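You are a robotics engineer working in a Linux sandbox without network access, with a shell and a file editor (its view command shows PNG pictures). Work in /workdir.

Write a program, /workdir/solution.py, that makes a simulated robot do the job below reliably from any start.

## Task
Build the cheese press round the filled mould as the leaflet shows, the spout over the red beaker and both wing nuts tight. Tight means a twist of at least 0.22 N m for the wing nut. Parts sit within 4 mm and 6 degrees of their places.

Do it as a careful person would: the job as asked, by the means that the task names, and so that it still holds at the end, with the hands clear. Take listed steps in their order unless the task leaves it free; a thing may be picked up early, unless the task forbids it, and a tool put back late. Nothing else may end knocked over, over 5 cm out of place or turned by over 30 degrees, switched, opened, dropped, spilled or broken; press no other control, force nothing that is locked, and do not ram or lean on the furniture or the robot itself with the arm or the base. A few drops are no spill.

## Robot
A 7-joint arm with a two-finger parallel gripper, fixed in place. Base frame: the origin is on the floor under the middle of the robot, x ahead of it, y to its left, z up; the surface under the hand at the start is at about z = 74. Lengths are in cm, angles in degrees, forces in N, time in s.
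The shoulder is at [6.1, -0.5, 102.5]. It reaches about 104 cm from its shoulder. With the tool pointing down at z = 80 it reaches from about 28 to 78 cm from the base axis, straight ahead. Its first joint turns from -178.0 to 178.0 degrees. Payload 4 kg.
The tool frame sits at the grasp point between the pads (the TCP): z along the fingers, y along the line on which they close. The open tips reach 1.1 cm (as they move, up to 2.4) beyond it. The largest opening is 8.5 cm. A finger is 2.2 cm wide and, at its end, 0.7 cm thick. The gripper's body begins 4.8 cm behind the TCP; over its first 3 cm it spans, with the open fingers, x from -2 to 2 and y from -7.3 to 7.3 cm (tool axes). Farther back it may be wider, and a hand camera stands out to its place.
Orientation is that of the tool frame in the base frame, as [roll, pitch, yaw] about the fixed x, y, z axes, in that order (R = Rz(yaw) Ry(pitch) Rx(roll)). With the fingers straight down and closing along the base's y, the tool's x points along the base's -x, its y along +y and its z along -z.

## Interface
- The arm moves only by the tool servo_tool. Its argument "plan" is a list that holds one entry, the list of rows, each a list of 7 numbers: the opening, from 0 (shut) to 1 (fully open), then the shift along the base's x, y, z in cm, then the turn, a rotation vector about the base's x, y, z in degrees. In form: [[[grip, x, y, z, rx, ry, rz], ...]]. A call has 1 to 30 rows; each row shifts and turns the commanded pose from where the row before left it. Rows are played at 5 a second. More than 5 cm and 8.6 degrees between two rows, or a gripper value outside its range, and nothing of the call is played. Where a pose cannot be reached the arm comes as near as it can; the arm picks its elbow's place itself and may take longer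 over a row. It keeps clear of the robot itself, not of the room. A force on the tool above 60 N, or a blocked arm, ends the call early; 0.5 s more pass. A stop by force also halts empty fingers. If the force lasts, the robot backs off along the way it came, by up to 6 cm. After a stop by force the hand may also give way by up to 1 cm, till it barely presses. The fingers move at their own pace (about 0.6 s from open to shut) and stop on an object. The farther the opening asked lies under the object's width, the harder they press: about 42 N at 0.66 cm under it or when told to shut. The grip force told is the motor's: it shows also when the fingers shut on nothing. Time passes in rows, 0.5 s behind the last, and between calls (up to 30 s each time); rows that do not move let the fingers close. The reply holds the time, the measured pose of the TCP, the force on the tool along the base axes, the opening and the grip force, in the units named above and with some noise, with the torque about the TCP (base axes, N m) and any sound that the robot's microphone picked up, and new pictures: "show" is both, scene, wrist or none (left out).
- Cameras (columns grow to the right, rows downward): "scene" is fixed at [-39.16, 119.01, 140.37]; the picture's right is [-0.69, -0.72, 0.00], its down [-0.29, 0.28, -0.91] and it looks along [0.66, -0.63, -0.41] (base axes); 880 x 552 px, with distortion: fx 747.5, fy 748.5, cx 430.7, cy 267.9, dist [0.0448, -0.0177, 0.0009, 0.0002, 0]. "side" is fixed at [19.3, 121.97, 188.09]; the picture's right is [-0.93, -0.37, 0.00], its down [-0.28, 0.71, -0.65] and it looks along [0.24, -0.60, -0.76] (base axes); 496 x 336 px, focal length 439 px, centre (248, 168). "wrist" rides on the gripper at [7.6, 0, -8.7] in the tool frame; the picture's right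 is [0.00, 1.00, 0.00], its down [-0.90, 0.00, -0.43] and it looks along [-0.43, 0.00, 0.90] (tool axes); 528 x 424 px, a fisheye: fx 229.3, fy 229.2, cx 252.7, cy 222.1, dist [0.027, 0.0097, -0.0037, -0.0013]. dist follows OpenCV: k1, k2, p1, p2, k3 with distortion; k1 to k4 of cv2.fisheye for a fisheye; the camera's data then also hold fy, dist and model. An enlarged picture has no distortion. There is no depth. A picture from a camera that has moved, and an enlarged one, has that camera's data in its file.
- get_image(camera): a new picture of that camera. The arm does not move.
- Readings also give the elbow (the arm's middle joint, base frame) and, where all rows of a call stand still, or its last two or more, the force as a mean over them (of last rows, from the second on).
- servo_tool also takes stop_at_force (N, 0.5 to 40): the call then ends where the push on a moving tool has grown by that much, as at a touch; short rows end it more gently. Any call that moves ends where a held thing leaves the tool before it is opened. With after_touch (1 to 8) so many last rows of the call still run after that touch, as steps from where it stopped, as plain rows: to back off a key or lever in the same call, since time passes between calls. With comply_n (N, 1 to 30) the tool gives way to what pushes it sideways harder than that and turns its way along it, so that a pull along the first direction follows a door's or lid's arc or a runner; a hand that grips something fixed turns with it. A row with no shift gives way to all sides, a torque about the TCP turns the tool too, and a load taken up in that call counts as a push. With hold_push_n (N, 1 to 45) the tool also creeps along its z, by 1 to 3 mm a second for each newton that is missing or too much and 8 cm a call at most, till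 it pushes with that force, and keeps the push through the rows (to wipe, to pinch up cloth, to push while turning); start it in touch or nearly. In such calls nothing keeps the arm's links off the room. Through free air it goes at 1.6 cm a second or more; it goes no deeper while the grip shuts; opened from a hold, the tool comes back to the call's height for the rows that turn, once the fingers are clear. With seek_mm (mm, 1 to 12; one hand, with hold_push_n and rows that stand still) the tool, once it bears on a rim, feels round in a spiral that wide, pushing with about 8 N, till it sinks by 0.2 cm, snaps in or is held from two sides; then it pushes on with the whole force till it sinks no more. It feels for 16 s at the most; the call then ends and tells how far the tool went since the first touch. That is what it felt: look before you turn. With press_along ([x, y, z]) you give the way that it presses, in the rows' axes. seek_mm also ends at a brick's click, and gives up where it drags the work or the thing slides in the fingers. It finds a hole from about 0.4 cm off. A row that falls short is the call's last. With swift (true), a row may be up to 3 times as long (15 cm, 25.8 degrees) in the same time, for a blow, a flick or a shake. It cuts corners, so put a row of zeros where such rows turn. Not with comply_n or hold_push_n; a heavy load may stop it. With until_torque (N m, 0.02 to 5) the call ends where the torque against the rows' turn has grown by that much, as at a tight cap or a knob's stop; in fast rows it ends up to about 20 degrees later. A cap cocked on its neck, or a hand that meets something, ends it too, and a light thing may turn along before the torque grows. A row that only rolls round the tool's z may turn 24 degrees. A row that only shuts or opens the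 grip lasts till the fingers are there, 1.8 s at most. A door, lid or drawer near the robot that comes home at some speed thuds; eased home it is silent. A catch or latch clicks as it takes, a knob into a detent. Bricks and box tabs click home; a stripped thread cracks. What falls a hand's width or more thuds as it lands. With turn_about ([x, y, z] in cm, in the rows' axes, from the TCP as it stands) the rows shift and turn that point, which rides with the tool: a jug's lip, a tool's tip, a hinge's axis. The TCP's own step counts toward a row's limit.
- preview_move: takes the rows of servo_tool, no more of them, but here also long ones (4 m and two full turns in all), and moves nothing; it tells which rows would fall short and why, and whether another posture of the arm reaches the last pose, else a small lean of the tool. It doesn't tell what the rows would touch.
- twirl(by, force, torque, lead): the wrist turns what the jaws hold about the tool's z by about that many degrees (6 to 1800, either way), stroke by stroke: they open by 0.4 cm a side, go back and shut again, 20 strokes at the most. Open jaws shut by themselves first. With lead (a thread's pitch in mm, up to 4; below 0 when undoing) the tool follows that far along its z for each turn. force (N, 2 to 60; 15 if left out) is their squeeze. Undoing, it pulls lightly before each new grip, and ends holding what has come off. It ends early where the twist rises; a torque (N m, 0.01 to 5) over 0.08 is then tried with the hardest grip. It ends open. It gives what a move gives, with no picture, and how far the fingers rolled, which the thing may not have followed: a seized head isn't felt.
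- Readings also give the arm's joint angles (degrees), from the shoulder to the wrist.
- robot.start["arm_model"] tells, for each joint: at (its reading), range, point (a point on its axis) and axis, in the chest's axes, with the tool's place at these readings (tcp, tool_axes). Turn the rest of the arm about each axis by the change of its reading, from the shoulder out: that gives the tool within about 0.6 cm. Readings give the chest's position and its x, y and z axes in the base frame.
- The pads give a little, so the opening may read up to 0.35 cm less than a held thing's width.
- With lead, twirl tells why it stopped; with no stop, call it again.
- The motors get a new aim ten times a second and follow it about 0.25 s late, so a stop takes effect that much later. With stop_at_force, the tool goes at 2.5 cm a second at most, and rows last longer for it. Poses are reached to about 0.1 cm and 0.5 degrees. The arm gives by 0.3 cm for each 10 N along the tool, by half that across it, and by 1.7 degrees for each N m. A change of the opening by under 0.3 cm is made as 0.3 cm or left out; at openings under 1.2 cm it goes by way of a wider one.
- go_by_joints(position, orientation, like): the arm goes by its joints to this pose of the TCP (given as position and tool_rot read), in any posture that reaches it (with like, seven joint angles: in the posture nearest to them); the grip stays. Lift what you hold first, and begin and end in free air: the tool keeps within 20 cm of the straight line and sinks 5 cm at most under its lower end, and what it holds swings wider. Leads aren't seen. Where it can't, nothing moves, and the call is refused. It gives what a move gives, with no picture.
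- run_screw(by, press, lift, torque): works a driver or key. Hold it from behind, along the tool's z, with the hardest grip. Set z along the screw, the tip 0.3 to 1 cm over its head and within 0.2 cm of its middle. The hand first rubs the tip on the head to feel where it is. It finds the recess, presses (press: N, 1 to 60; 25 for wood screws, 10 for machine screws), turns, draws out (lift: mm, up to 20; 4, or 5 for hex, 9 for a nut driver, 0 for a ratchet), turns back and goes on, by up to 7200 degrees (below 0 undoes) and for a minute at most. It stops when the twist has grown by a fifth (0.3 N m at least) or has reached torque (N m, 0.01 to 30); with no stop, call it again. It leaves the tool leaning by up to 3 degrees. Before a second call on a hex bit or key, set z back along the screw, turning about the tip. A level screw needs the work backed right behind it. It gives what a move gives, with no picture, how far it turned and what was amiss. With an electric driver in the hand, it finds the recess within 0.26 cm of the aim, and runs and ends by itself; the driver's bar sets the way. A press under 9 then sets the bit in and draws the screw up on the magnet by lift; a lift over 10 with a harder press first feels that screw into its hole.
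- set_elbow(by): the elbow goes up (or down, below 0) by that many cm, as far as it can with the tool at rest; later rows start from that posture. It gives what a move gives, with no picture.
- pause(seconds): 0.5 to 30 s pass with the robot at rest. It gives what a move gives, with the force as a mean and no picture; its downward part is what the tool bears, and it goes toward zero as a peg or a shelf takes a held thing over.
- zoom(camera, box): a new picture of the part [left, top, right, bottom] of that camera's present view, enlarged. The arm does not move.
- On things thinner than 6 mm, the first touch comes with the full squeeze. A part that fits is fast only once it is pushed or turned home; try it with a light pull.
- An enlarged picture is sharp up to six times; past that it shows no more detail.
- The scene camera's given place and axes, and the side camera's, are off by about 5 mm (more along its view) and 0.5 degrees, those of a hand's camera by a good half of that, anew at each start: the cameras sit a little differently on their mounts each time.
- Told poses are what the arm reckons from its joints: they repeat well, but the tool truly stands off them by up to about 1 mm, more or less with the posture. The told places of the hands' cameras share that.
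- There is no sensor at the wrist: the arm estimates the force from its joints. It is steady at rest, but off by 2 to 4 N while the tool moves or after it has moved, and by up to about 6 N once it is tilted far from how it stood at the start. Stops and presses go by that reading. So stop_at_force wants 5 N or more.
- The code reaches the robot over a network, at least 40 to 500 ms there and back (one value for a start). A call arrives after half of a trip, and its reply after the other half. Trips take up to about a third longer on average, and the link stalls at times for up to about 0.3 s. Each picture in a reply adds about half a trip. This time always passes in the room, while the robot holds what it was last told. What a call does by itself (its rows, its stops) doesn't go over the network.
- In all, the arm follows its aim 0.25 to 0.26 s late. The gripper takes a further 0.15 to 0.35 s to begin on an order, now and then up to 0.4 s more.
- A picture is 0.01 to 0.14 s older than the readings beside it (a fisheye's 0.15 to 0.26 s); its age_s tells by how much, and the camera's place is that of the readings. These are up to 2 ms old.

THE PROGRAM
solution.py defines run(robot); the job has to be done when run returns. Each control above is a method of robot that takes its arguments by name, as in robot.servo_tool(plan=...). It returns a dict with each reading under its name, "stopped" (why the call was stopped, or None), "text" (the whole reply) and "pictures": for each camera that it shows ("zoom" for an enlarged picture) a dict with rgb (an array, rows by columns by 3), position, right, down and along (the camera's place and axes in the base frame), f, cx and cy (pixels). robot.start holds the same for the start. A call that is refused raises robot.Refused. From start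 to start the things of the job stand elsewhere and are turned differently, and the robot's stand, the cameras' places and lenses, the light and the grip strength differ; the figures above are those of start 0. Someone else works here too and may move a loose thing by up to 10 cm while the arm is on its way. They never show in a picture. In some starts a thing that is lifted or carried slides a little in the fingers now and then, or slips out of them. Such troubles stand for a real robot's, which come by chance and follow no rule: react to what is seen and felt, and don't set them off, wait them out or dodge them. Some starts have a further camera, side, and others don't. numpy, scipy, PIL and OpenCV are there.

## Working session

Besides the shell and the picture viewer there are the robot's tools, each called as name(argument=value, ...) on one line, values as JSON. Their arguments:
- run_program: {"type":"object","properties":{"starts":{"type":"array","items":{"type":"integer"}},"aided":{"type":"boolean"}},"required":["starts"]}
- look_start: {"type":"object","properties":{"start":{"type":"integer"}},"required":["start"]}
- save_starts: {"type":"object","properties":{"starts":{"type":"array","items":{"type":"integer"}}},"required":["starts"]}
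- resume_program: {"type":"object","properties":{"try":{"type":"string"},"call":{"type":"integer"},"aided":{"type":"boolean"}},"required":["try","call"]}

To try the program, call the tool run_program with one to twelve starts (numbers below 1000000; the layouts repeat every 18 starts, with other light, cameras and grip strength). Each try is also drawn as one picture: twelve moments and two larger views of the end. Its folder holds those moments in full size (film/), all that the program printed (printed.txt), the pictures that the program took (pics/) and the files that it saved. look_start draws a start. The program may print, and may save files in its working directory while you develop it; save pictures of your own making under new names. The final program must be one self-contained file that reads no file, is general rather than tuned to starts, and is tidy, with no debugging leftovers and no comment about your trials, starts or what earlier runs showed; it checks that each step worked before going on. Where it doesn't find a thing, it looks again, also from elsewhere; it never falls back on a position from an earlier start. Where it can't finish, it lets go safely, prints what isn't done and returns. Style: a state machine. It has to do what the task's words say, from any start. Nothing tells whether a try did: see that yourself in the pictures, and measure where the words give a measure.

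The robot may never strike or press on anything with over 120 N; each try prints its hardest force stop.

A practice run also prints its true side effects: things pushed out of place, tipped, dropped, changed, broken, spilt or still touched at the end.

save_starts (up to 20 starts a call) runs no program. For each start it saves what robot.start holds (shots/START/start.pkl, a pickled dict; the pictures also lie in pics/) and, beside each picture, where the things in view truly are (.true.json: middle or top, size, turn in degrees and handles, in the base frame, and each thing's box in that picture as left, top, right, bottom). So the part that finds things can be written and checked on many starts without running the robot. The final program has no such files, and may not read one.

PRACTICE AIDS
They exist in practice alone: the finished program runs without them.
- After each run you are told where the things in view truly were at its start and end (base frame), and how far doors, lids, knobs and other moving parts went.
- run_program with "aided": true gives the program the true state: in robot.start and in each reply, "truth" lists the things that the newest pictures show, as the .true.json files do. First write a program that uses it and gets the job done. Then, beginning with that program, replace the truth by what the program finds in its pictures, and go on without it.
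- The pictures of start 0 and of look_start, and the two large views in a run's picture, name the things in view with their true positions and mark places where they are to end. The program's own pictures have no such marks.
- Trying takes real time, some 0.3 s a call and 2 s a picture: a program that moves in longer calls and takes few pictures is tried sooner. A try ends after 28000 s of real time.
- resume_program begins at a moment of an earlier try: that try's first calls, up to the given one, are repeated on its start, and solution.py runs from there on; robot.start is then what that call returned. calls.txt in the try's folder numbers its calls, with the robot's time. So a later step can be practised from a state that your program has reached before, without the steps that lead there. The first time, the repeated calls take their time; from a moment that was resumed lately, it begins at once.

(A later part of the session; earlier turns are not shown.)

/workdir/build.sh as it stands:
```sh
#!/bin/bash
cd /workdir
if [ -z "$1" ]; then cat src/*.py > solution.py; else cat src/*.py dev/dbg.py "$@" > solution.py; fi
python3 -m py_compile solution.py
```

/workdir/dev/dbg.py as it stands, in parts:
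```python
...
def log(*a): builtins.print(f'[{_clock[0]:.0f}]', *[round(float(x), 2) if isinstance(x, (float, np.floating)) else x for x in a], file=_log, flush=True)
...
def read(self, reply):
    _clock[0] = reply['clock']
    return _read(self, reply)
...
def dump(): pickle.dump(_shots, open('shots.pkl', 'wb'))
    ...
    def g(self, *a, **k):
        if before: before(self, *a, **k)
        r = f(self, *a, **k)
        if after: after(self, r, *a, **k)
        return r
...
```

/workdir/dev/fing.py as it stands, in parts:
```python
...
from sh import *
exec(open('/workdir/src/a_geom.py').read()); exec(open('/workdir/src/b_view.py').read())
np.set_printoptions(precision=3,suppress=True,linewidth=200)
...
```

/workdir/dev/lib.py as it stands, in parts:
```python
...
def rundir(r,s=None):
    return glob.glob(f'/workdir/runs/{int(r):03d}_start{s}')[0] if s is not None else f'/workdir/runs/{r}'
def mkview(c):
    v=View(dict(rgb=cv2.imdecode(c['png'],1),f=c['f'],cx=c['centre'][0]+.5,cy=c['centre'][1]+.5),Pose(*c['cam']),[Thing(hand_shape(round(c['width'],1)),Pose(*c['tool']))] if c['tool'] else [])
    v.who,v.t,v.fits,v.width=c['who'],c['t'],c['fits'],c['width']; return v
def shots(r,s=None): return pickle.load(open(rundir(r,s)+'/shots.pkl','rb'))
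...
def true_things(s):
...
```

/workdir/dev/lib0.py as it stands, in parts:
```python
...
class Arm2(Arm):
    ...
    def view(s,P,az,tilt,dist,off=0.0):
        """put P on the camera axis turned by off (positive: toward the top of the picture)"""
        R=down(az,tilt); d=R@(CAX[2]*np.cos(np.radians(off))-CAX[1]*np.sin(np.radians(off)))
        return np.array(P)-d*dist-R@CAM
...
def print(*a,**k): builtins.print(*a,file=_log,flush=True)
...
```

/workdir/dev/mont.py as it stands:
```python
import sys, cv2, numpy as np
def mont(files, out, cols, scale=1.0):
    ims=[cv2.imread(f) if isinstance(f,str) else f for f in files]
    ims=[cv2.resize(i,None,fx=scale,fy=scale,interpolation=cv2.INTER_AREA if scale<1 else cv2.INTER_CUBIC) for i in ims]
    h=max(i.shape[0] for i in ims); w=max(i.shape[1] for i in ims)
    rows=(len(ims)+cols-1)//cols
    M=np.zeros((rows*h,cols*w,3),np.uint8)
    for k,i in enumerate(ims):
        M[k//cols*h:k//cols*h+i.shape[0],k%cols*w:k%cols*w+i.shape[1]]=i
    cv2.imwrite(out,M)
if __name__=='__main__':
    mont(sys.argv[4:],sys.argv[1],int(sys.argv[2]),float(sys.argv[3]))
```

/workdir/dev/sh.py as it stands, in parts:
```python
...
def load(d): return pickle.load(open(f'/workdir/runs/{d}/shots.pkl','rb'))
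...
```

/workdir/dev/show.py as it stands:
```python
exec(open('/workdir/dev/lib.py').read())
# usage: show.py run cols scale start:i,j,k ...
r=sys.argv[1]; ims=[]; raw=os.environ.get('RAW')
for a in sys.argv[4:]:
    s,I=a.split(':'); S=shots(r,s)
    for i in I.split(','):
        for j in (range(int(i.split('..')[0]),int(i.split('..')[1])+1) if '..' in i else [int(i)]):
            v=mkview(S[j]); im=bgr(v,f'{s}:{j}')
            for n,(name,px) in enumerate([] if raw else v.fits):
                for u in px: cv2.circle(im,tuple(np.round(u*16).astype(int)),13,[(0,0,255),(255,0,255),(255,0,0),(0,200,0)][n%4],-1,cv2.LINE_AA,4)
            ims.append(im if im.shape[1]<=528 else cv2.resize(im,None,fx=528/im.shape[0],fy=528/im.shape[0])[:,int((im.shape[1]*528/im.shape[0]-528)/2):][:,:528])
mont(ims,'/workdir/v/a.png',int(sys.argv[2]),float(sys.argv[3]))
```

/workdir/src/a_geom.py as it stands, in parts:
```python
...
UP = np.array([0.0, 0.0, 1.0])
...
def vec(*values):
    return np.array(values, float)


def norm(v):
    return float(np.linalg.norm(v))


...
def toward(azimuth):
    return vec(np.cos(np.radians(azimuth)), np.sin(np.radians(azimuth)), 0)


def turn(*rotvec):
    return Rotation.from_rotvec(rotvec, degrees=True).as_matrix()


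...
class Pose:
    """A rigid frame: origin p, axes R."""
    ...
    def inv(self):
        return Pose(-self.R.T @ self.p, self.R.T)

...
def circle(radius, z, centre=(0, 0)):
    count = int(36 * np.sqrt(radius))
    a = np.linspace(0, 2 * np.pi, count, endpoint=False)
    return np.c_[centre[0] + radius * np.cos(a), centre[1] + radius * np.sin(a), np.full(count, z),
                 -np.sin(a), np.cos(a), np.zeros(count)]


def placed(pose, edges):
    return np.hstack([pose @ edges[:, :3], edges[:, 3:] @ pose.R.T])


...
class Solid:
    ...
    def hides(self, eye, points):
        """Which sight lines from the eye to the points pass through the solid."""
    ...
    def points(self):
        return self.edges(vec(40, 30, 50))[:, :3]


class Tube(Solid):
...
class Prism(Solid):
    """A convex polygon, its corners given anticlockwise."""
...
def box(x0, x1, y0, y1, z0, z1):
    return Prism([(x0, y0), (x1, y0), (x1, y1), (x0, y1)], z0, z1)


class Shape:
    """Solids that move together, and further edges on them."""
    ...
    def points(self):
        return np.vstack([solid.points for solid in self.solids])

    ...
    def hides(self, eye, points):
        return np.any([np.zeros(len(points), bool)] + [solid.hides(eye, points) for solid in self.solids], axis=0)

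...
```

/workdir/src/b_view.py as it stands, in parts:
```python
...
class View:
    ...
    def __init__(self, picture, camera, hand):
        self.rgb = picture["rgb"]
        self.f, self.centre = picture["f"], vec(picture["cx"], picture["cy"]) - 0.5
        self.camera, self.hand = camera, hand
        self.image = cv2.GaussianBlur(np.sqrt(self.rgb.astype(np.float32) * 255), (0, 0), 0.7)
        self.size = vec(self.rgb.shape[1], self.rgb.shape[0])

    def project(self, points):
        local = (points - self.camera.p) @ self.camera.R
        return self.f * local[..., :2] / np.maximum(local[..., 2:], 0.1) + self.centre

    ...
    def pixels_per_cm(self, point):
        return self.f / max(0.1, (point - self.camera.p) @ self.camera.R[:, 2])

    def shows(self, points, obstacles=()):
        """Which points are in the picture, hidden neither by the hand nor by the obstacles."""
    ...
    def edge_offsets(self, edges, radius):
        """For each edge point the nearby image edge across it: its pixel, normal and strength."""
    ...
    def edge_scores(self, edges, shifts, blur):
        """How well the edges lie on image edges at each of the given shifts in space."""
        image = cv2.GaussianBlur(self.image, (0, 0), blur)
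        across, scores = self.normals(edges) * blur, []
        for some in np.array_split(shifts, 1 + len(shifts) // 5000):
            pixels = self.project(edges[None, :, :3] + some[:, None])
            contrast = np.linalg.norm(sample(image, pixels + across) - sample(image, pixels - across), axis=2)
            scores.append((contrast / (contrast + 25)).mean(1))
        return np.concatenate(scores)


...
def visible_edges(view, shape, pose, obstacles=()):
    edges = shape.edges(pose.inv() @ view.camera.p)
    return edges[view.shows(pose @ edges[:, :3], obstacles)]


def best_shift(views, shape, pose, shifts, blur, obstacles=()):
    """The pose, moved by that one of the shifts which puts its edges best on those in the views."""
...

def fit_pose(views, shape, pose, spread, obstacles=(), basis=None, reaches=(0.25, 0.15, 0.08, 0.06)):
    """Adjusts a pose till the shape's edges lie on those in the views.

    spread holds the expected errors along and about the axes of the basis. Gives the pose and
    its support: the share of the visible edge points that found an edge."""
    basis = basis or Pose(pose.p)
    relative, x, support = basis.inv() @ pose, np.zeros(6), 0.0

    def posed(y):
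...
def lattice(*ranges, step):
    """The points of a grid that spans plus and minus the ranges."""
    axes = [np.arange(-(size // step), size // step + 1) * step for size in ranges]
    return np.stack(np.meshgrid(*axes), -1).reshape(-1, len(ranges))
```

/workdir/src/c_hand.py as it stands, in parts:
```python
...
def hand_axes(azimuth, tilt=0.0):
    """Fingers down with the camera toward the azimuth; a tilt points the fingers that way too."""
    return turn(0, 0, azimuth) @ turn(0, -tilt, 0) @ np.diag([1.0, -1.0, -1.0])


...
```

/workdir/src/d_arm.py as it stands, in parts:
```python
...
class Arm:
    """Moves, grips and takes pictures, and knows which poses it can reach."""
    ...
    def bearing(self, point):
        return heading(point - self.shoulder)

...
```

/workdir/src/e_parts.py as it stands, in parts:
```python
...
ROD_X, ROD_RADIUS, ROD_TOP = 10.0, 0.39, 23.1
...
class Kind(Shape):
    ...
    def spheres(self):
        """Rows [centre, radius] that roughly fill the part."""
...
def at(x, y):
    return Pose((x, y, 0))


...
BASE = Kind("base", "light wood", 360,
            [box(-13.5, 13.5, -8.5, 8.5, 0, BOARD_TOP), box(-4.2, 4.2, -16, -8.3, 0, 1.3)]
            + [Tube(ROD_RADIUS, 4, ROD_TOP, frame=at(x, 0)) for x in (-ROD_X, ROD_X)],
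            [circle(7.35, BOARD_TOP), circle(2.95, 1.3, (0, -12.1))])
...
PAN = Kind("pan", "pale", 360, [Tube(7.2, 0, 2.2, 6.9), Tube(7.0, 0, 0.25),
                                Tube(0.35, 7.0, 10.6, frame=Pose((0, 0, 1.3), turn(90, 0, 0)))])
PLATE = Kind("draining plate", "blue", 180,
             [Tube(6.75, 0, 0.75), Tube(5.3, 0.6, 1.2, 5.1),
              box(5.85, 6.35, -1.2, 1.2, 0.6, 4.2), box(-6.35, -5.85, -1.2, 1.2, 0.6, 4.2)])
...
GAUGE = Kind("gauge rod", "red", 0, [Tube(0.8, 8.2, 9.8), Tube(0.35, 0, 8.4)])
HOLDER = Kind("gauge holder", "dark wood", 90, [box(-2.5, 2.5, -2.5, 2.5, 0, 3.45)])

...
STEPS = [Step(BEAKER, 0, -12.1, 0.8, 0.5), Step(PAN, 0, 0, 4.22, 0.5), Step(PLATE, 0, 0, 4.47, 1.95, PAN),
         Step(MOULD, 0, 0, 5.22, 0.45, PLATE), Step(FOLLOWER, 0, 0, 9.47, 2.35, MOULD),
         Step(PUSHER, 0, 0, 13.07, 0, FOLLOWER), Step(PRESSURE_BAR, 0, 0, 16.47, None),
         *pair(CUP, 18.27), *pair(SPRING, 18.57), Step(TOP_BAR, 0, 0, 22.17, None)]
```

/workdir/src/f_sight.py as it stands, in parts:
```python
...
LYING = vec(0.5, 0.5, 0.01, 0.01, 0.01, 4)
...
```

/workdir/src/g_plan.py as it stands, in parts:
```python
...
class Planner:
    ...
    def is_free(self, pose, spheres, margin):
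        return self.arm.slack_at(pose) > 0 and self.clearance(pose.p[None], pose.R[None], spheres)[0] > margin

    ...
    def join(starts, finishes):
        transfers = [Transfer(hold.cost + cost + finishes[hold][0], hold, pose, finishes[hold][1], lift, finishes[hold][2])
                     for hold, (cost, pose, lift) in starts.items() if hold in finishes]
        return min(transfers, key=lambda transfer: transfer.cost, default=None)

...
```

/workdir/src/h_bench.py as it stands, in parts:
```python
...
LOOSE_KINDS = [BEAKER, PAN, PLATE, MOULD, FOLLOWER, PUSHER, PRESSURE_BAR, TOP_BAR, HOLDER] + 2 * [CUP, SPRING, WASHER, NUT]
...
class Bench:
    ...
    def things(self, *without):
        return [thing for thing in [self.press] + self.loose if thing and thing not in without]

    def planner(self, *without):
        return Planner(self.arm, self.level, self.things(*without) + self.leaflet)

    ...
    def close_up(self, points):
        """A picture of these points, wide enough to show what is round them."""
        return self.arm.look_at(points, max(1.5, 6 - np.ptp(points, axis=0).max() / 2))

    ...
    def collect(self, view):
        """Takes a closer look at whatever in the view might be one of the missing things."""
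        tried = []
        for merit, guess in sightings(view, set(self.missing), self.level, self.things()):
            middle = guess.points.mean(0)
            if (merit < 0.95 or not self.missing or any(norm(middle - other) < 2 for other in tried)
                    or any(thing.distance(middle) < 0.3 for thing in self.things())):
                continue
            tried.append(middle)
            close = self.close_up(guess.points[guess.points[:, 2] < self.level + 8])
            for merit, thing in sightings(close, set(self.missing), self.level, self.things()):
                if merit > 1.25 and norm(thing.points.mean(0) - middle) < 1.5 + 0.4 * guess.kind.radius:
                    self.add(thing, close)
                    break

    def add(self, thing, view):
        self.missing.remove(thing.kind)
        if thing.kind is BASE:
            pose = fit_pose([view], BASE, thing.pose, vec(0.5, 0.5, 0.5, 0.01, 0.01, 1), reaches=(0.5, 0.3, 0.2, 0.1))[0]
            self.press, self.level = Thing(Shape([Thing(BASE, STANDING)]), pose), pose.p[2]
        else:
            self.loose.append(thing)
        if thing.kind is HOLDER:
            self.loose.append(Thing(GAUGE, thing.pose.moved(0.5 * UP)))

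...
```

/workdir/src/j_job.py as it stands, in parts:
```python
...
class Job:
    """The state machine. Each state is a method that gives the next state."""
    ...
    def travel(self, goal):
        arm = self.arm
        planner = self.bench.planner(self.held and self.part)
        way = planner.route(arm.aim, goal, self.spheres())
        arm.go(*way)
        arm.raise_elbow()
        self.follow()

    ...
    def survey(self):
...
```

View /workdir/v/a.png

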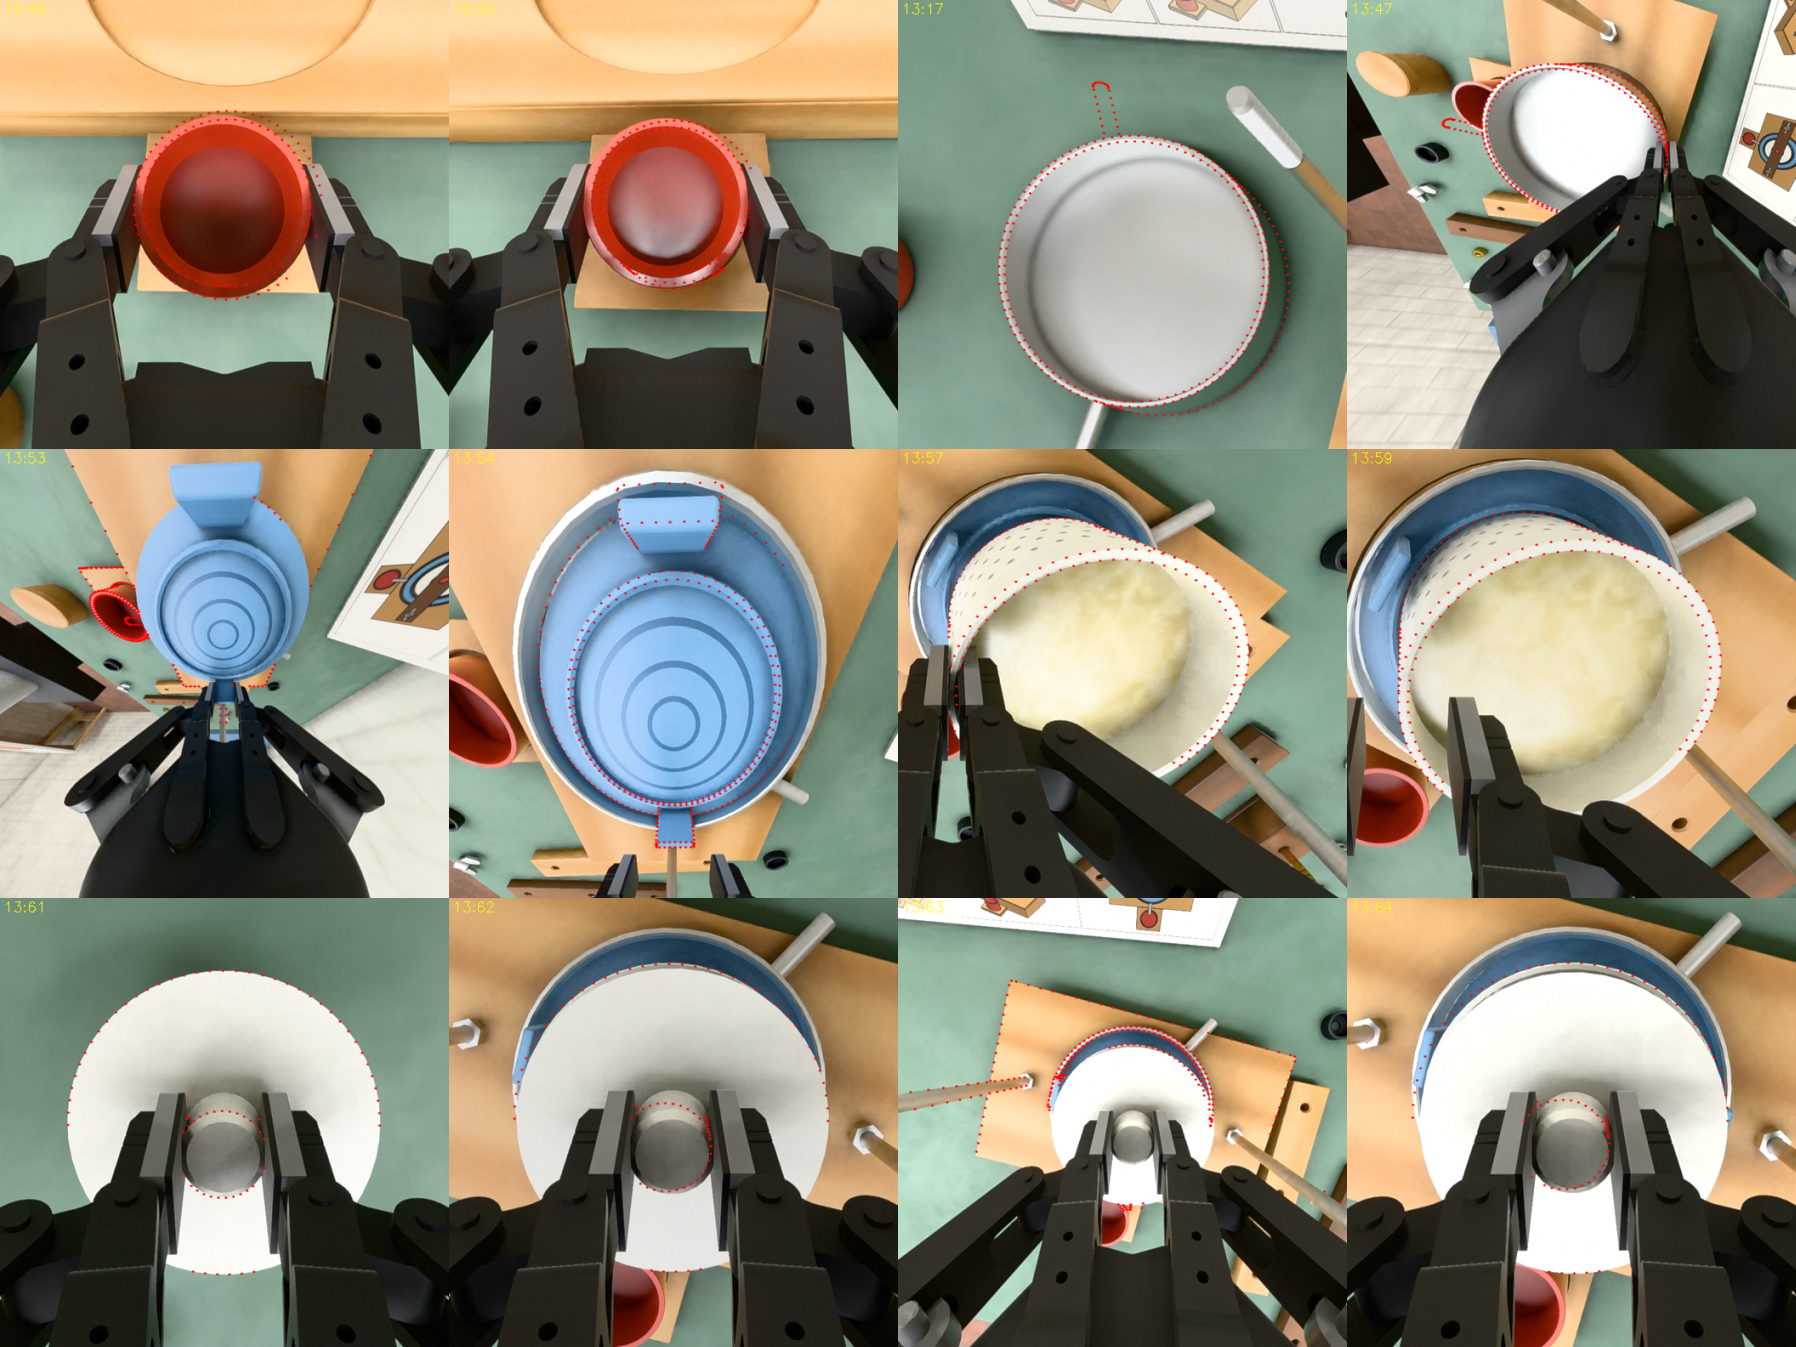

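```bash
cd /workdir; python3 - <<'EOF'
p='/workdir/src/b_view.py'; s=open(p).read()
s=s.replace('''def fit_pose(''','''def best_turn(view, shape, pose, yaws, obstacles=()):
    """The pose, turned about the vertical by that one of the yaws which suits the view best."""
    def score(trial):
        edges = placed(trial, visible_edges(view, shape, trial, obstacles))
        return view.edge_scores(edges, np.zeros((1, 3)), 1.5)[0] if len(edges) else 0

    return max((Pose(pose.p, turn(0, 0, yaw) @ pose.R) for yaw in yaws), key=score)


def fit_pose(''',1)
s=s.replace('''        image = cv2.GaussianBlur(self.image, (0, 0), blur)
''','''        if blur not in self.blurred:
            self.blurred[blur] = cv2.GaussianBlur(self.image, (0, 0), blur)
        image = self.blurred[blur]
''').replace('''        self.size = vec(''','''        self.blurred = {}
        self.size = vec(''')
open(p,'w').write(s)
p='/workdir/src/h_bench.py'; s=open(p).read()
s=s.replace('''            close = self.close_up(guess.points[guess.points[:, 2] < self.level + 8])
''','''            points = guess.points[guess.points[:, 2] < self.level + 8]
            close = self.close_up(np.vstack([points, 2 * guess.pose.p - points]) if guess.kind is PAN else points)
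''')
s=s.replace('''        self.missing.remove(thing.kind)
''','''        self.missing.remove(thing.kind)
        if thing.kind in (PAN, PLATE):
            pose = best_turn(view, thing.kind, thing.pose, range(0, thing.kind.period, 2), self.things())
            thing.pose = fit_pose([view], thing.kind, pose, LYING, self.things())[0]
''')
open(p,'w').write(s)
EOF
cat > dev/e3.py <<'EOF'
def _run(robot):
    j=Job(robot); j.survey(); a,b=j.arm,j.bench; rec=[]; done=set()
    for t in sorted(b.things(),key=lambda t:a.bearing(t.pose.p)):
        k=BASE if t is b.press else t.kind
        if k in done: continue
        done.add(k); c=t.pose@vec(0,0,k.height) if t.pose.lean<5 else t.pose.p+[0,0,1]; br=a.bearing(c)
        L=[(c,az,tl,5) for az,tl in((0,40),(80,22),(-80,22),(0,5),(130,10),(0,58))]
        if k is BASE: L=[(t.pose@vec(x,0,ROD_TOP)+d*toward(br+az),az,tl,3.5) for x in(-10,10) for az,tl,d in((0,36,-2),(55,30,-2),(-55,30,-2))]+[(t.pose@vec(0,y,z),az,tl,5) for y,z,az,tl in((0,8,0,20),(-12,3,0,30),(-12,3,70,10),(0,20,80,10),(0,20,-80,10))]
        for c,az,tl,h in L:
            R=hand_axes(br+az,tl); G=Pose(c+h*UP,R)
            if not b.planner().is_free(G,j.spheres(),.8): continue
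            try: j.travel(G)
            except Setback: continue
            P=t.points if not(k is BASE and c[2]>97 ) else c[None]
            v=b.close_up(P); rec.append((k.name,v.n,t.pose.p,t.pose.R,c))
    pickle.dump(rec,open('rec.pkl','wb'))
EOF
./build.sh dev/e3.py
```

```text
(no output)
```

run_program(starts=[13,7,4])

```text
start 13: the program ran to its end; ended at 442 s after 218 calls; force stops 0; side effects: none; picture: runs/009_start13/film.png
truly, at the start (base frame, cm): cheese press base middle [60.6, 14.9, 85.6], turned -92.0 degrees; whey beaker middle [61.5, 57.8, 75.8], turned 20.0 degrees; whey pan middle [62.5, 41.9, 75.1], turned -99.0 degrees; draining plate middle [44.2, 62.9, 76.1], turned -72.0 degrees; filled cheese mould middle [43.2, 45.3, 77.3], turned -110.0 degrees; cheese follower middle [73.7, -32.2, 75.8], turned -170.0 degrees; pusher block middle [41.9, 16.1, 75.7], turned -169.0 degrees; pressure bar middle [58.0, -3.7, 74.9], turned 1.0 degrees; top bar middle [50.1, -12.0, 74.8], turned -5.0 degrees; gauge rod middle [54.2, -21.1, 79.4], turned -93.0 degrees; spring cup middle [39.0, 4.4, 74.6], turned -92.0 degrees; press spring middle [64.2, -23.7, 75.8], turned 165.0 degrees; thick washer middle [39.7, -20.2, 74.4], turned -10.0 degrees; spring cup middle [77.3, -5.0, 74.6], turned -159.0 degrees; press spring middle [54.6, -32.8, 75.8], turned 68.0 degrees; thick washer middle [48.1, -37.5, 74.4], turned 10.0 degrees
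truly, at the end (base frame, cm): cheese press base middle [60.6, 14.9, 85.6], turned -92.0 degrees; whey beaker middle [61.5, 57.8, 75.8], turned 20.0 degrees; whey pan middle [62.5, 41.9, 75.1], turned -99.0 degrees; draining plate middle [44.2, 62.9, 76.1], turned -72.0 degrees; filled cheese mould middle [43.2, 45.3, 77.3], turned -110.0 degrees; cheese follower middle [73.7, -32.2, 75.8], turned -170.0 degrees; pusher block middle [41.9, 16.1, 75.7], turned -169.0 degrees; pressure bar middle [58.0, -3.7, 74.9], turned 1.0 degrees; top bar middle [50.1, -12.0, 74.8], turned -5.0 degrees; gauge rod middle [54.2, -21.1, 79.4], turned -93.0 degrees; spring cup middle [39.0, 4.4, 74.6], turned -92.0 degrees; press spring middle [64.2, -23.7, 75.8], turned 165.0 degrees; thick washer middle [39.7, -20.2, 74.4], turned -10.0 degrees; spring cup middle [77.3, -5.0, 74.6], turned -159.0 degrees; press spring middle [54.6, -32.8, 75.8], turned 68.0 degrees; thick washer middle [48.1, -37.5, 74.4], turned 10.0 degrees

start 7: the program ran to its end; ended at 490 s after 210 calls; force stops 0; side effects: none; picture: runs/009_start7/film.png
truly, at the start (base frame, cm): cheese press base middle [62.9, 19.5, 85.6], turned -92.0 degrees; whey beaker middle [70.8, 59.9, 75.8], turned 3.0 degrees; whey pan middle [65.4, 43.8, 75.1], turned -90.0 degrees; draining plate middle [54.5, 66.6, 76.1], turned 71.0 degrees; filled cheese mould middle [47.8, 44.2, 77.3], turned 52.0 degrees; cheese follower middle [71.7, -25.1, 75.8], turned -63.0 degrees; pusher block middle [45.1, 27.9, 75.7], turned 118.0 degrees; pressure bar middle [59.9, -0.3, 74.9], turned 1.0 degrees; top bar middle [62.0, -7.7, 74.8], turned 2.0 degrees; gauge rod middle [59.3, -16.1, 79.4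], turned -113.0 degrees; spring cup middle [41.4, 1.1, 74.6], turned 39.0 degrees; press spring middle [44.4, -12.9, 75.8], turned -43.0 degrees; thick washer middle [52.6, -15.9, 74.4], turned -78.0 degrees; spring cup middle [84.8, 2.9, 74.6], turned 38.0 degrees; press spring middle [50.4, -27.7, 75.8], turned -152.0 degrees; thick washer middle [39.3, -18.2, 74.4], turned 166.0 degrees
truly, at the end (base frame, cm): cheese press base middle [62.9, 19.5, 85.6], turned -92.0 degrees; whey beaker middle [70.8, 59.9, 75.8], turned 3.0 degrees; whey pan middle [65.4, 43.8, 75.1], turned -90.0 degrees; draining plate middle [54.5, 66.6, 76.1], turned 71.0 degrees; filled cheese mould middle [47.8, 44.2, 77.3], turned 52.0 degrees; cheese follower middle [71.7, -25.1, 75.8], turned -63.0 degrees; pusher block middle [45.1, 27.9, 75.7], turned 118.0 degrees; pressure bar middle [59.9, -0.3, 74.9], turned 1.0 degrees; top bar middle [62.0, -7.7, 74.8], turned 2.0 degrees; gauge rod middle [59.3, -16.1, 79.4], turned -113.0 degrees; spring cup middle [41.4, 1.1, 74.6], turned 39.0 degrees; press spring middle [44.4, -12.9, 75.8], turned -43.0 degrees; thick washer middle [52.6, -15.9, 74.4], turned -78.0 degrees; spring cup middle [84.8, 2.9, 74.6], turned 38.0 degrees; press spring middle [50.4, -27.7, 75.8], turned -152.0 degrees; thick washer middle [39.3, -18.2, 74.4], turned 166.0 degrees

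start 4: the program ran to its end; ended at 348 s after 202 calls; force stops 0; side effects: none; picture: runs/009_start4/film.png
truly, at the start (base frame, cm): cheese press base middle [58.7, 24.5, 85.6], turned -88.0 degrees; whey beaker middle [67.4, 71.5, 75.8], turned 54.0 degrees; whey pan middle [68.1, 53.4, 75.1], turned 132.0 degrees; draining plate middle [45.5, 69.2, 76.1], turned 40.0 degrees; filled cheese mould middle [43.1, 49.5, 77.3], turned -87.0 degrees; cheese follower middle [71.8, -17.4, 75.8], turned 171.0 degrees; pusher block middle [40.6, 24.3, 75.7], turned -121.0 degrees; pressure bar middle [56.1, 6.6, 74.9], turned 1.0 degrees; top bar middle [62.2, -1.9, 74.8], turned -4.0 degrees; gauge rod middle [53.4, -14.3, 79.4], turned -77.0 degrees; spring cup middle [38.1, -13.9, 74.6], turned 160.0 degrees; press spring middle [63.6, -8.1, 75.8], turned -50.0 degrees; thick washer middle [48.1, -26.1, 74.4], turned 155.0 degrees; spring cup middle [62.6, -29.2, 74.6], turned -167.0 degrees; press spring middle [41.2, -22.8, 75.8], turned 147.0 degrees; thick washer middle [37.2, 12.1, 74.4], turned 71.0 degrees
truly, at the end (base frame, cm): cheese press base middle [58.7, 24.5, 85.6], turned -88.0 degrees; whey beaker middle [67.4, 71.5, 75.8], turned 54.0 degrees; whey pan middle [68.1, 53.4, 75.1], turned 132.0 degrees; draining plate middle [45.5, 69.2, 76.1], turned 40.0 degrees; filled cheese mould middle [43.1, 49.5, 77.3], turned -87.0 degrees; cheese follower middle [71.8, -17.4, 75.8], turned 171.0 degrees; pusher block middle [40.6, 24.3, 75.7], turned -121.0 degrees; pressure bar middle [56.1, 6.6, 74.9], turned 1.0 degrees; top bar middle [62.2, -1.9, 74.8], turned -4.0 degrees; gauge rod middle [53.4, -14.3, 79.4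], turned -77.0 degrees; spring cup middle [38.1, -13.9, 74.6], turned 160.0 degrees; press spring middle [63.6, -8.1, 75.8], turned -50.0 degrees; thick washer middle [48.1, -26.1, 74.4], turned 155.0 degrees; spring cup middle [62.6, -29.2, 74.6], turned -167.0 degrees; press spring middle [41.2, -22.8, 75.8], turned 147.0 degrees; thick washer middle [37.2, 12.1, 74.4], turned 71.0 degrees
```

```bash
cd /workdir
cat > dev/t3.py <<'EOF'
exec(open('/workdir/dev/lib.py').read())
KS={k.name:k for k in LOOSE_KINDS+[BASE,GAUGE]}
def data(s):
    S=shots(9,s); rec=pickle.load(open(rundir(9,s)+'/rec.pkl','rb')); D={}
    for n,i,p,R,c in rec:
        v=mkview(S[i]); v.n=i; v.c=c; D.setdefault(n,[Pose(p,R),[]])[1].append(v)
    return D
if __name__=='__main__':
  for s in (13,7,4):
    TT=true_things(s); print(s,[l for l in open(rundir(9,s)+'/log.txt') if 'survey shape' in l])
    for n,(p,V) in data(s).items():
        k=KS[n]; p.p[2]=74+(k is GAUGE)*.5+(p.lean>45)*.88
        c=[pp for kk,pp in TT if kk is k]; tp=min(c,key=lambda q:norm(q.p-p.p)).p if c else p.p
        o=[]
        for v in V:
            q=best_shift([v],k,p,lattice(.5,.5,0,step=.05),.05); q,sup=fit_pose([v],k,q,vec(.5,.5,.001,.001,.001,3)); e=(q.p-tp)*10
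            o.append(f'{e[0]:4.1f},{e[1]:4.1f}({sup*10:.0f})')
        print(f'  {n[:8]:8s}',' '.join(o))
EOF
python3 dev/t3.py
```

```text
13 ['[8]   fit survey shape #0 sup 0.99 [ 0.15 -0.09  0.33] yaw -0.3 lean 0.0\n']
  wing nut -0.1, 0.3(9) -0.6, 1.9(8) -0.8, 0.7(9)
  washer   -0.8,-1.2(7)  0.5,-2.4(5) -0.5,-0.3(8) -0.4,-1.8(7)  1.1,-0.9(7) -1.2,-1.1(6)
  spring   -0.7,-1.6(9)  0.6,-1.4(7) -0.5, 0.1(8) -0.6,-1.5(7)  1.2,-0.8(8) -0.6,-1.3(9)
  follower -1.3,-2.0(10) -1.4,-2.1(7)
  gauge ho -0.7,-2.1(9)  0.3,-2.4(8) -1.2,-0.5(8) -1.1,-1.9(8)  0.2,-1.5(9) -1.2,-1.6(8)
  gauge ro -1.2,-1.7(10)  0.4,-1.9(8) -1.2,-1.0(9) -0.3,-2.0(8)  0.3,-0.8(8) -1.4,-1.8(8)
  top bar   0.7,-1.9(8) -0.4, 0.3(8)  0.1,-1.5(8)  1.1,-0.9(7)
  pressure -0.0,-1.3(8)  1.2,-1.4(6) -0.6,-0.0(8)  0.5,-1.6(8)  1.1,-0.3(7) -0.3,-1.1(8)
  spring c -0.3,-1.9(8) -0.9,-0.8(9) -0.1,-1.7(9) -0.3,-1.8(9)
  base     -0.6,-2.4(9)  0.5,-1.8(9) -0.2,-2.4(9)  0.7,-1.8(9) -1.3,-1.4(9) -0.2,-2.0(10) -0.5,-2.3(10)  0.8,-1.3(9)  0.7,-1.1(10) -1.0,-1.3(10)
  pusher    1.2,-1.1(10) -0.5,-1.3(10)  1.0,-1.8(9)
  pan       0.1,-2.4(7)
7 ['[8]   fit survey shape #0 sup 0.99 [ 0.14  0.15 -0.15] yaw 0.2 lean 0.2\n']
  spring   -3.1, 1.6(8) -3.1,-1.6(7) -0.7, 2.0(8) -3.6, 1.7(7) -0.9,-1.3(6)
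  washer   -1.6,-1.0(7) -0.2, 1.9(7) -2.1, 0.9(8)
  follower -3.3, 0.1(9) -2.4,-1.9(8) -1.3, 1.5(8) -2.9, 0.5(8) -3.7, 0.4(8)
  gauge ho -2.6, 0.9(10) -1.8,-1.6(8) -0.7, 2.7(8) -2.7, 1.3(10) -0.2,-1.2(9) -2.8, 1.0(8)
  gauge ro -2.8, 0.9(10) -1.8,-0.7(9) -0.9, 1.9(8) -1.9, 0.9(7) -0.4,-0.8(8) -3.2, 0.9(9)
  top bar  -2.9,-1.9(6) -1.8, 2.6(8) -0.6,-1.3(7)
  pressure -4.1,-0.4(7) -1.3,-2.1(7) -1.5, 1.6(9) -2.6, 0.0(8)  0.1,-1.6(8) -4.9,-0.6(7)
  spring c -1.7,-1.3(9) -1.8, 2.1(9) -3.2, 0.5(9) -0.5,-0.6(8)
  wing nut  3.7,-0.9(9)  2.6, 2.3(8)  1.7, 0.3(8)
  base     -4.4,-0.7(9) -4.1, 1.2(8) -4.2,-0.7(9) -4.1, 1.8(9) -2.9,-0.4(10) -3.1,-0.6(9) -1.7,-1.4(9) -1.4,-1.8(10) -2.7, 2.2(9)
  pusher   -2.3,-1.3(10) -0.4,-1.3(10) -2.0, 0.9(10) -1.7,-0.5(9)  0.2,-0.4(9)
  pan      -3.4,-1.4(9) -2.8,-0.5(9) -3.7,-1.9(7)
  beaker   -2.3,-0.8(10) -2.7,-1.1(10)
  mould    -2.7,-1.7(9) -0.5,-1.5(10) -2.9, 0.9(10) -2.3,-1.3(10)  0.1,-0.1(9) -3.2,-2.2(8)
  draining -1.8,-2.2(6) -2.2,-3.2(7)
4 ['[8]   fit survey shape #0 sup 0.99 [ 0.17 -0.04  0.41] yaw -0.4 lean 0.1\n']
  spring   -1.5,-0.3(6) -0.4, 2.5(8) -1.4, 1.8(7)
  washer   -1.9, 1.9(5) -0.8, 0.8(6) -0.6, 2.2(7) -1.2, 1.5(6) -0.4, 0.7(7)
  spring c -1.9, 2.0(10) -1.3, 0.6(9) -1.1, 2.5(9) -1.4, 2.0(9) -0.3, 0.1(9) -2.4, 1.8(9)
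  wing nut  0.8,-1.1(8) -0.0,-0.3(8)
  gauge ho -1.6, 0.9(9) -0.5, 0.3(8) -1.3, 2.8(8) -2.3, 1.6(7) -0.1, 0.9(7)
  gauge ro -1.8, 1.6(10) -0.7, 0.4(8) -0.9, 1.8(9) -1.0, 1.1(8) -0.2, 1.3(8)
  follower -2.4, 0.8(9) -1.0,-0.1(8) -1.4, 1.2(8) -1.7, 0.4(8) -0.5,-0.0(8) -2.4, 1.2(8)
  top bar  -4.3, 0.3(5) -2.1,-1.2(6) -3.4, 2.3(7) -2.2, 0.9(8) -0.4,-0.1(7) -4.7, 0.8(6)
  pressure -0.7,-0.3(6) -2.1, 1.6(6) -1.7, 0.6(8)  0.7, 0.2(6)
  base     -3.7, 0.8(9) -1.3, 0.2(9) -2.5, 1.4(9) -1.9, 0.3(8) -1.0, 0.0(8) -2.5, 1.3(8) -2.1, 1.1(10) -2.2,-0.1(9) -0.7,-0.4(9) -0.3,-0.6(9) -2.1, 1.6(9)
  pusher   -0.8,-0.2(9) -2.1, 0.6(10) -1.6, 0.1(9) -1.2, 0.8(10)
  pan      -3.3,-1.5(9) -2.9,-1.4(8)
  beaker   -1.6,-0.8(10)
  mould    -1.5,-0.2(7) -1.9, 0.5(7) -2.4, 0.7(6) -1.8, 0.4(7) -0.9, 1.3(7) -2.9,-0.9(7)
  draining -1.9,-0.4(8) -3.0,-1.9(7)
```

```bash
cd /workdir; cat > dev/t4.py <<'EOF'
exec(open('/workdir/dev/t3.py').read().split("if __name__")[0])
from scipy.optimize import least_squares
def wingp(yaw,c,t): return Prism(c,-t,t,Pose((0,0,0),turn(0,0,yaw)@turn(90,0,0)))
M={
'pusher':(dict(R=2.2,h=3.4,Rt=2.15),lambda p:Shape([Tube(p.R,0,p.h-.06),Tube(p.Rt,1,p.h)]) if 0 else Shape([Tube(p.R,0,p.h)])),
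'base':(dict(a=13.5,b=8.5,h=4.72,tw=4.2,tl=16,th=1.3,rr=.39,top=23.1,R=7.35,r=2.95,by=12.1,x=10),lambda p:Shape([box(-p.a,p.a,-p.b,p.b,0,p.h),box(-p.tw,p.tw,-p.tl,-8.3,0,p.th)]+[Tube(p.rr,4,p.top,frame=at(x,0)) for x in(-p.x,p.x)],[circle(p.R,p.h),circle(p.r,p.th,(0,-p.by))])),
'beaker':(dict(R=2.8,r=2.5,h=3.6,f=.3),lambda p:Shape([Tube(p.R,0,p.h,p.r),Tube(2.65,0.01,p.f)],[circle(p.r-.001,p.f+.001)])),
'pan':(dict(R=7.2,r=6.95,h=2.2,f=.35,sr=.35,sl=10.6,sz=1.3),lambda p:Shape([Tube(p.R,0,p.h,p.r),Tube(7.1,0.01,p.f),Tube(p.sr,7.1,p.sl,frame=Pose((0,0,p.sz),turn(90,0,0)))],[circle(p.r-.001,p.f+.001)])),
'draining plate':(dict(R=6.75,h=.75,ro=5.3,ri=5.1,rh=1.2,t0=5.85,t1=6.35,tw=1.2,th=4.2),lambda p:Shape([Tube(p.R,0,p.h),Tube(p.ro,p.h,p.rh,p.ri),box(p.t0,p.t1,-p.tw,p.tw,p.h,p.th),box(-p.t1,-p.t0,-p.tw,p.tw,p.h,p.th)])),
'mould':(dict(R=5,r=4.7,h=6.6,c=4.25),lambda p:Shape([Tube(p.R,0,p.h,p.r),Tube(4.85,.1,p.c)],[circle(p.r-.001,p.c+.001)])),
'follower':(dict(R=4.6,h=1.2,k=1.1,kh=3.5),lambda p:Shape([Tube(p.R,0,p.h),Tube(p.k,p.h,p.kh)])),
'pressure bar':(dict(a=12.5,b=2,h=1.8,r=.55,x=10),lambda p:Shape([box(-p.a,p.a,-p.b,p.b,0,p.h)],[circle(p.r,p.h,(x,0)) for x in(-p.x,0,p.x)])),
'top bar':(dict(a=12.5,b=2,h=1.6,r=.55,x=10),lambda p:Shape([box(-p.a,p.a,-p.b,p.b,0,p.h)],[circle(p.r,p.h,(x,0)) for x in(-p.x,0,p.x)])),
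'spring cup':(dict(R=1.5,r=1.25,h=1.2,f=.3,o=.45),lambda p:Shape([Tube(p.R,0,p.h,p.r),Tube(1.38,0,p.f,p.o)],[circle(p.r-.001,p.f+.001)])),
'spring':(dict(R=1.1,r=.85,h=3.52,z=.05),lambda p:Shape([Tube(p.R,p.z,p.h,p.r)])),
'washer':(dict(R=1.2,r=.5,h=.8),lambda p:Shape([Tube(p.R,0,p.h,p.r)])),
'gauge holder':(dict(a=2.5,h=3.45),lambda p:Shape([box(-p.a,p.a,-p.a,p.a,0,p.h)])),
'gauge rod':(dict(R=.8,z=8.2,h=9.8,r=.35),lambda p:Shape([Tube(p.R,p.z,p.h),Tube(p.r,2.95,8.5)])),
'wing nut':(dict(R=.88,h=1.4,r=.42,t=.2,z0=.17,x1=2.07,z1=.75,x2=2.25,top=2.35,x5=1.45,z6=1.27),lambda p:Shape([Tube(p.R,0,p.h,p.r)]+[wingp(y,[(.8,p.z0),(p.x1,p.z1),(p.x2,2.),(p.x2-.08,p.top-.12),(1.95,p.top),(p.x5,p.top),(.8,p.z6)],p.t) for y in(0,180)])),
}
from types import SimpleNamespace as NS
def alledges(sh,eye): return np.vstack([s.edges(eye) for s in sh.solids]+sh.marks)
D={s:data(s) for s in(13,7,4)}
names=[];x0=[];sp=[]
def par(n,v,s): names.append(n); x0.append(v); sp.append(s); return len(x0)-1
IS={n:{k:par((n,k),v,.1) for k,v in M[n][0].items()} for n in M}
IH={s:[par((s,'he',i),0,(.3 if i<3 else .5)) for i in range(6)] for s in D}
IZ={s:par((s,'z'),0,.05) for s in D}
obs=[]
for s in D:
    for n,(p,V) in D[s].items():
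        k=KS[n]; p.p[2]=74+(k is GAUGE)*.5+(p.lean>45)*.88
        q0=[fit_pose([v],k,best_shift([v],k,p,lattice(.6,.6,0,step=.05),.05),vec(.5,.5,.001,.001,.001,3))[0] for v in V]
        p=Pose(np.mean([q.p for q in q0],0),q0[0].R); ip=[par((s,n,i),0,[1,1,3][i]) for i in range(3)]
        for v,q in zip(V,q0):
            iv=[par((s,n,v.n,i),0,.035) for i in range(3)]
            for i in range(2): x0[iv[i]]=(q.p-p.p)[i]
            obs.append((s,n,v,p,ip,iv))
x=np.array(x0,float); sp=np.array(sp); prior=x.copy()
for o in obs: prior[o[5]]=0
def state(x,o):
    s,n,v,p,ip,iv=o; T=v.hand[0].pose; h=x[IH[s]]
    C=T@Pose(h[:3],turn(*h[3:]))@T.inv()
    return M[n][1](NS(**{k:x[i] for k,i in IS[n].items()})), C.inv()@Pose(p.p+[x[ip[0]],x[ip[1]],x[IZ[s]]]+x[iv],turn(0,0,x[ip[2]])@p.R)
for it,reach in enumerate((.14,.14,.1,.1,.07,.07)):
    H=np.diag(1/sp**2); g=(x-prior)/sp**2; sups={}
    for o in obs:
        s,n,v,p,ip,iv=o; sh,q=state(x,o); eye=q.inv()@v.camera.p; E=alledges(sh,eye)
        rows=np.flatnonzero(~sh.hides(eye,E[:,:3])&v.shows(q@E[:,:3]))
        if len(rows)<20: continue
        W=placed(q,E[rows]); ppc=v.pixels_per_cm(W[:,:3].mean(0)); rad=int(np.clip(round(reach*ppc),2,14)); px,nr,stg=v.edge_offsets(W,rad)
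        def miss(x):
            sh,q=state(x,o); E2=alledges(sh,eye)
            if len(E2)!=len(E): return None
            return ((v.project(q@E2[rows,:3])-px)*nr).sum(1)
        m=miss(x); idx=list(IS[n].values())+IH[s]+[IZ[s]]+ip+iv; J=[]
        for i in idx:
            for e in(1e-5,-1e-5):
                y=x.copy(); y[i]+=e; m2=miss(y)
                if m2 is not None: J.append((m2-m)/e); break
        J=np.array(J); w=np.clip((stg-2)/6,0,1)/(1+(m/(rad/4))**2)/4
        H[np.ix_(idx,idx)]+=(J*w)@J.T; g[idx]+=(J*w)@m; sups.setdefault(n,[]).append(np.mean((abs(m)<.03*ppc+.3)&(stg>3.8)))
    x-=np.linalg.solve(H,g)
for s in D: print(s,'he',x[IH[s]],'z',round(x[IZ[s]],3),'view sd',np.std([x[o[5]] for o in obs if o[0]==s],0)*10)
for n in M: print(n,f'{np.mean(sups[n]):.2f}',' '.join(f'{k}={x[i]:.3f}' for k,i in IS[n].items()))
pickle.dump([(o[0],o[1],o[2].n,(lambda sq,v:v.project(sq[1]@visible_edges(v,*sq)[:,:3]))(state(x,o),o[2])) for o in obs],open('/tmp/ov.pkl','wb'))
EOF
time python3 dev/t4.py; grep " cal " runs/006*/log.txt | cut -d: -f2; python3 -c "
exec(open('/workdir/dev/lib.py').read())
class R: pass
for s in (1,3,6,7,8,11,15,16):
    r=R(); r.start=pickle.load(open(f'/workdir/shots/{s}/start.pkl','rb')); a=Arm(r); print(s,a.mount.p,a.mount.R[:,2],end='; ')"
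```

```text
13 he [-0.01 -0.09  0.09  0.01 -0.03  0.01] z -0.009 view sd [0.14 0.15 0.07]
7 he [ 0.1  -0.01  0.15 -0.02  0.24  0.07] z -0.05 view sd [0.14 0.14 0.1 ]
4 he [ 0.06 -0.03  0.08  0.06  0.05 -0.13] z -0.034 view sd [0.22 0.22 0.12]
pusher 0.98 R=2.198 h=3.261 Rt=2.150
base 0.78 a=13.497 b=8.495 h=4.715 tw=4.185 tl=16.000 th=1.297 rr=0.390 top=22.976 R=7.360 r=2.964 by=12.100 x=9.997
beaker 0.98 R=2.799 r=2.492 h=3.520 f=0.362
pan 0.76 R=7.126 r=6.943 h=2.235 f=0.308 sr=0.370 sl=10.550 sz=1.256
draining plate 0.67 R=6.698 h=0.804 ro=5.293 ri=5.101 rh=1.068 t0=5.843 t1=6.320 tw=1.177 th=4.137
mould 0.96 R=5.004 r=4.672 h=6.495 c=4.189
follower 0.90 R=4.605 h=1.155 k=1.100 kh=3.346
pressure bar 0.93 a=12.489 b=1.987 h=1.673 r=0.457 x=9.968
top bar 0.64 a=12.454 b=1.943 h=1.577 r=0.529 x=9.981
spring cup 0.85 R=1.495 r=1.269 h=1.135 f=0.175 o=0.449
spring 0.81 R=1.046 r=0.818 h=3.463 z=0.139
washer 0.91 R=1.187 r=0.450 h=0.643
gauge holder 0.88 a=2.478 h=3.453
gauge rod 0.96 R=0.794 z=8.304 h=9.791 r=0.380
wing nut 0.85 R=0.831 h=1.400 r=0.409 t=0.008 z0=0.197 x1=2.097 z1=0.783 x2=2.254 top=2.352 x5=1.415 z6=1.337
[9] cal True [ 7.63 -0.13 -9.11] [-0.43 -0.01  0.9 ]
[7] cal True [ 7.41 -0.14 -8.48] [-0.43 -0.01  0.9 ]
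[10] cal True [ 7.55 -0.12 -8.85] [-0.43 -0.01  0.9 ]
[17] cal True [ 7.64  0.11 -8.97] [-0.43  0.    0.9 ]
[9] cal True [ 7.6  -0.07 -8.75] [-0.43  0.    0.9 ]
[7] cal True [ 7.77  0.   -8.95] [-0.43  0.    0.9 ]
[10] cal True [ 7.62 -0.16 -8.42] [-0.43 -0.    0.9 ]
[9] cal True [ 7.55  0.18 -8.59] [-0.43 -0.    0.9 ]
1 [ 7.72 -0.06 -8.6 ] [-0.43 -0.    0.9 ]; 3 [ 7.58  0.   -8.62] [-0.43  0.    0.9 ]; 6 [ 7.64  0.1  -8.58] [-0.43 -0.    0.9 ]; 7 [ 7.73  0.   -8.59] [-0.43 -0.    0.9 ]; 8 [ 7.54  0.01 -8.65] [-0.43  0.    0.9 ]; 11 [ 7.56 -0.06 -8.61] [-0.43  0.    0.9 ]; 15 [ 7.52  0.07 -8.59] [-0.43 -0.    0.9 ]; 16 [ 7.63 -0.08 -8.61] [-0.43  0.    0.9 ]; 
real	0m22.129s
user	0m20.957s
sys	0m1.360s
```

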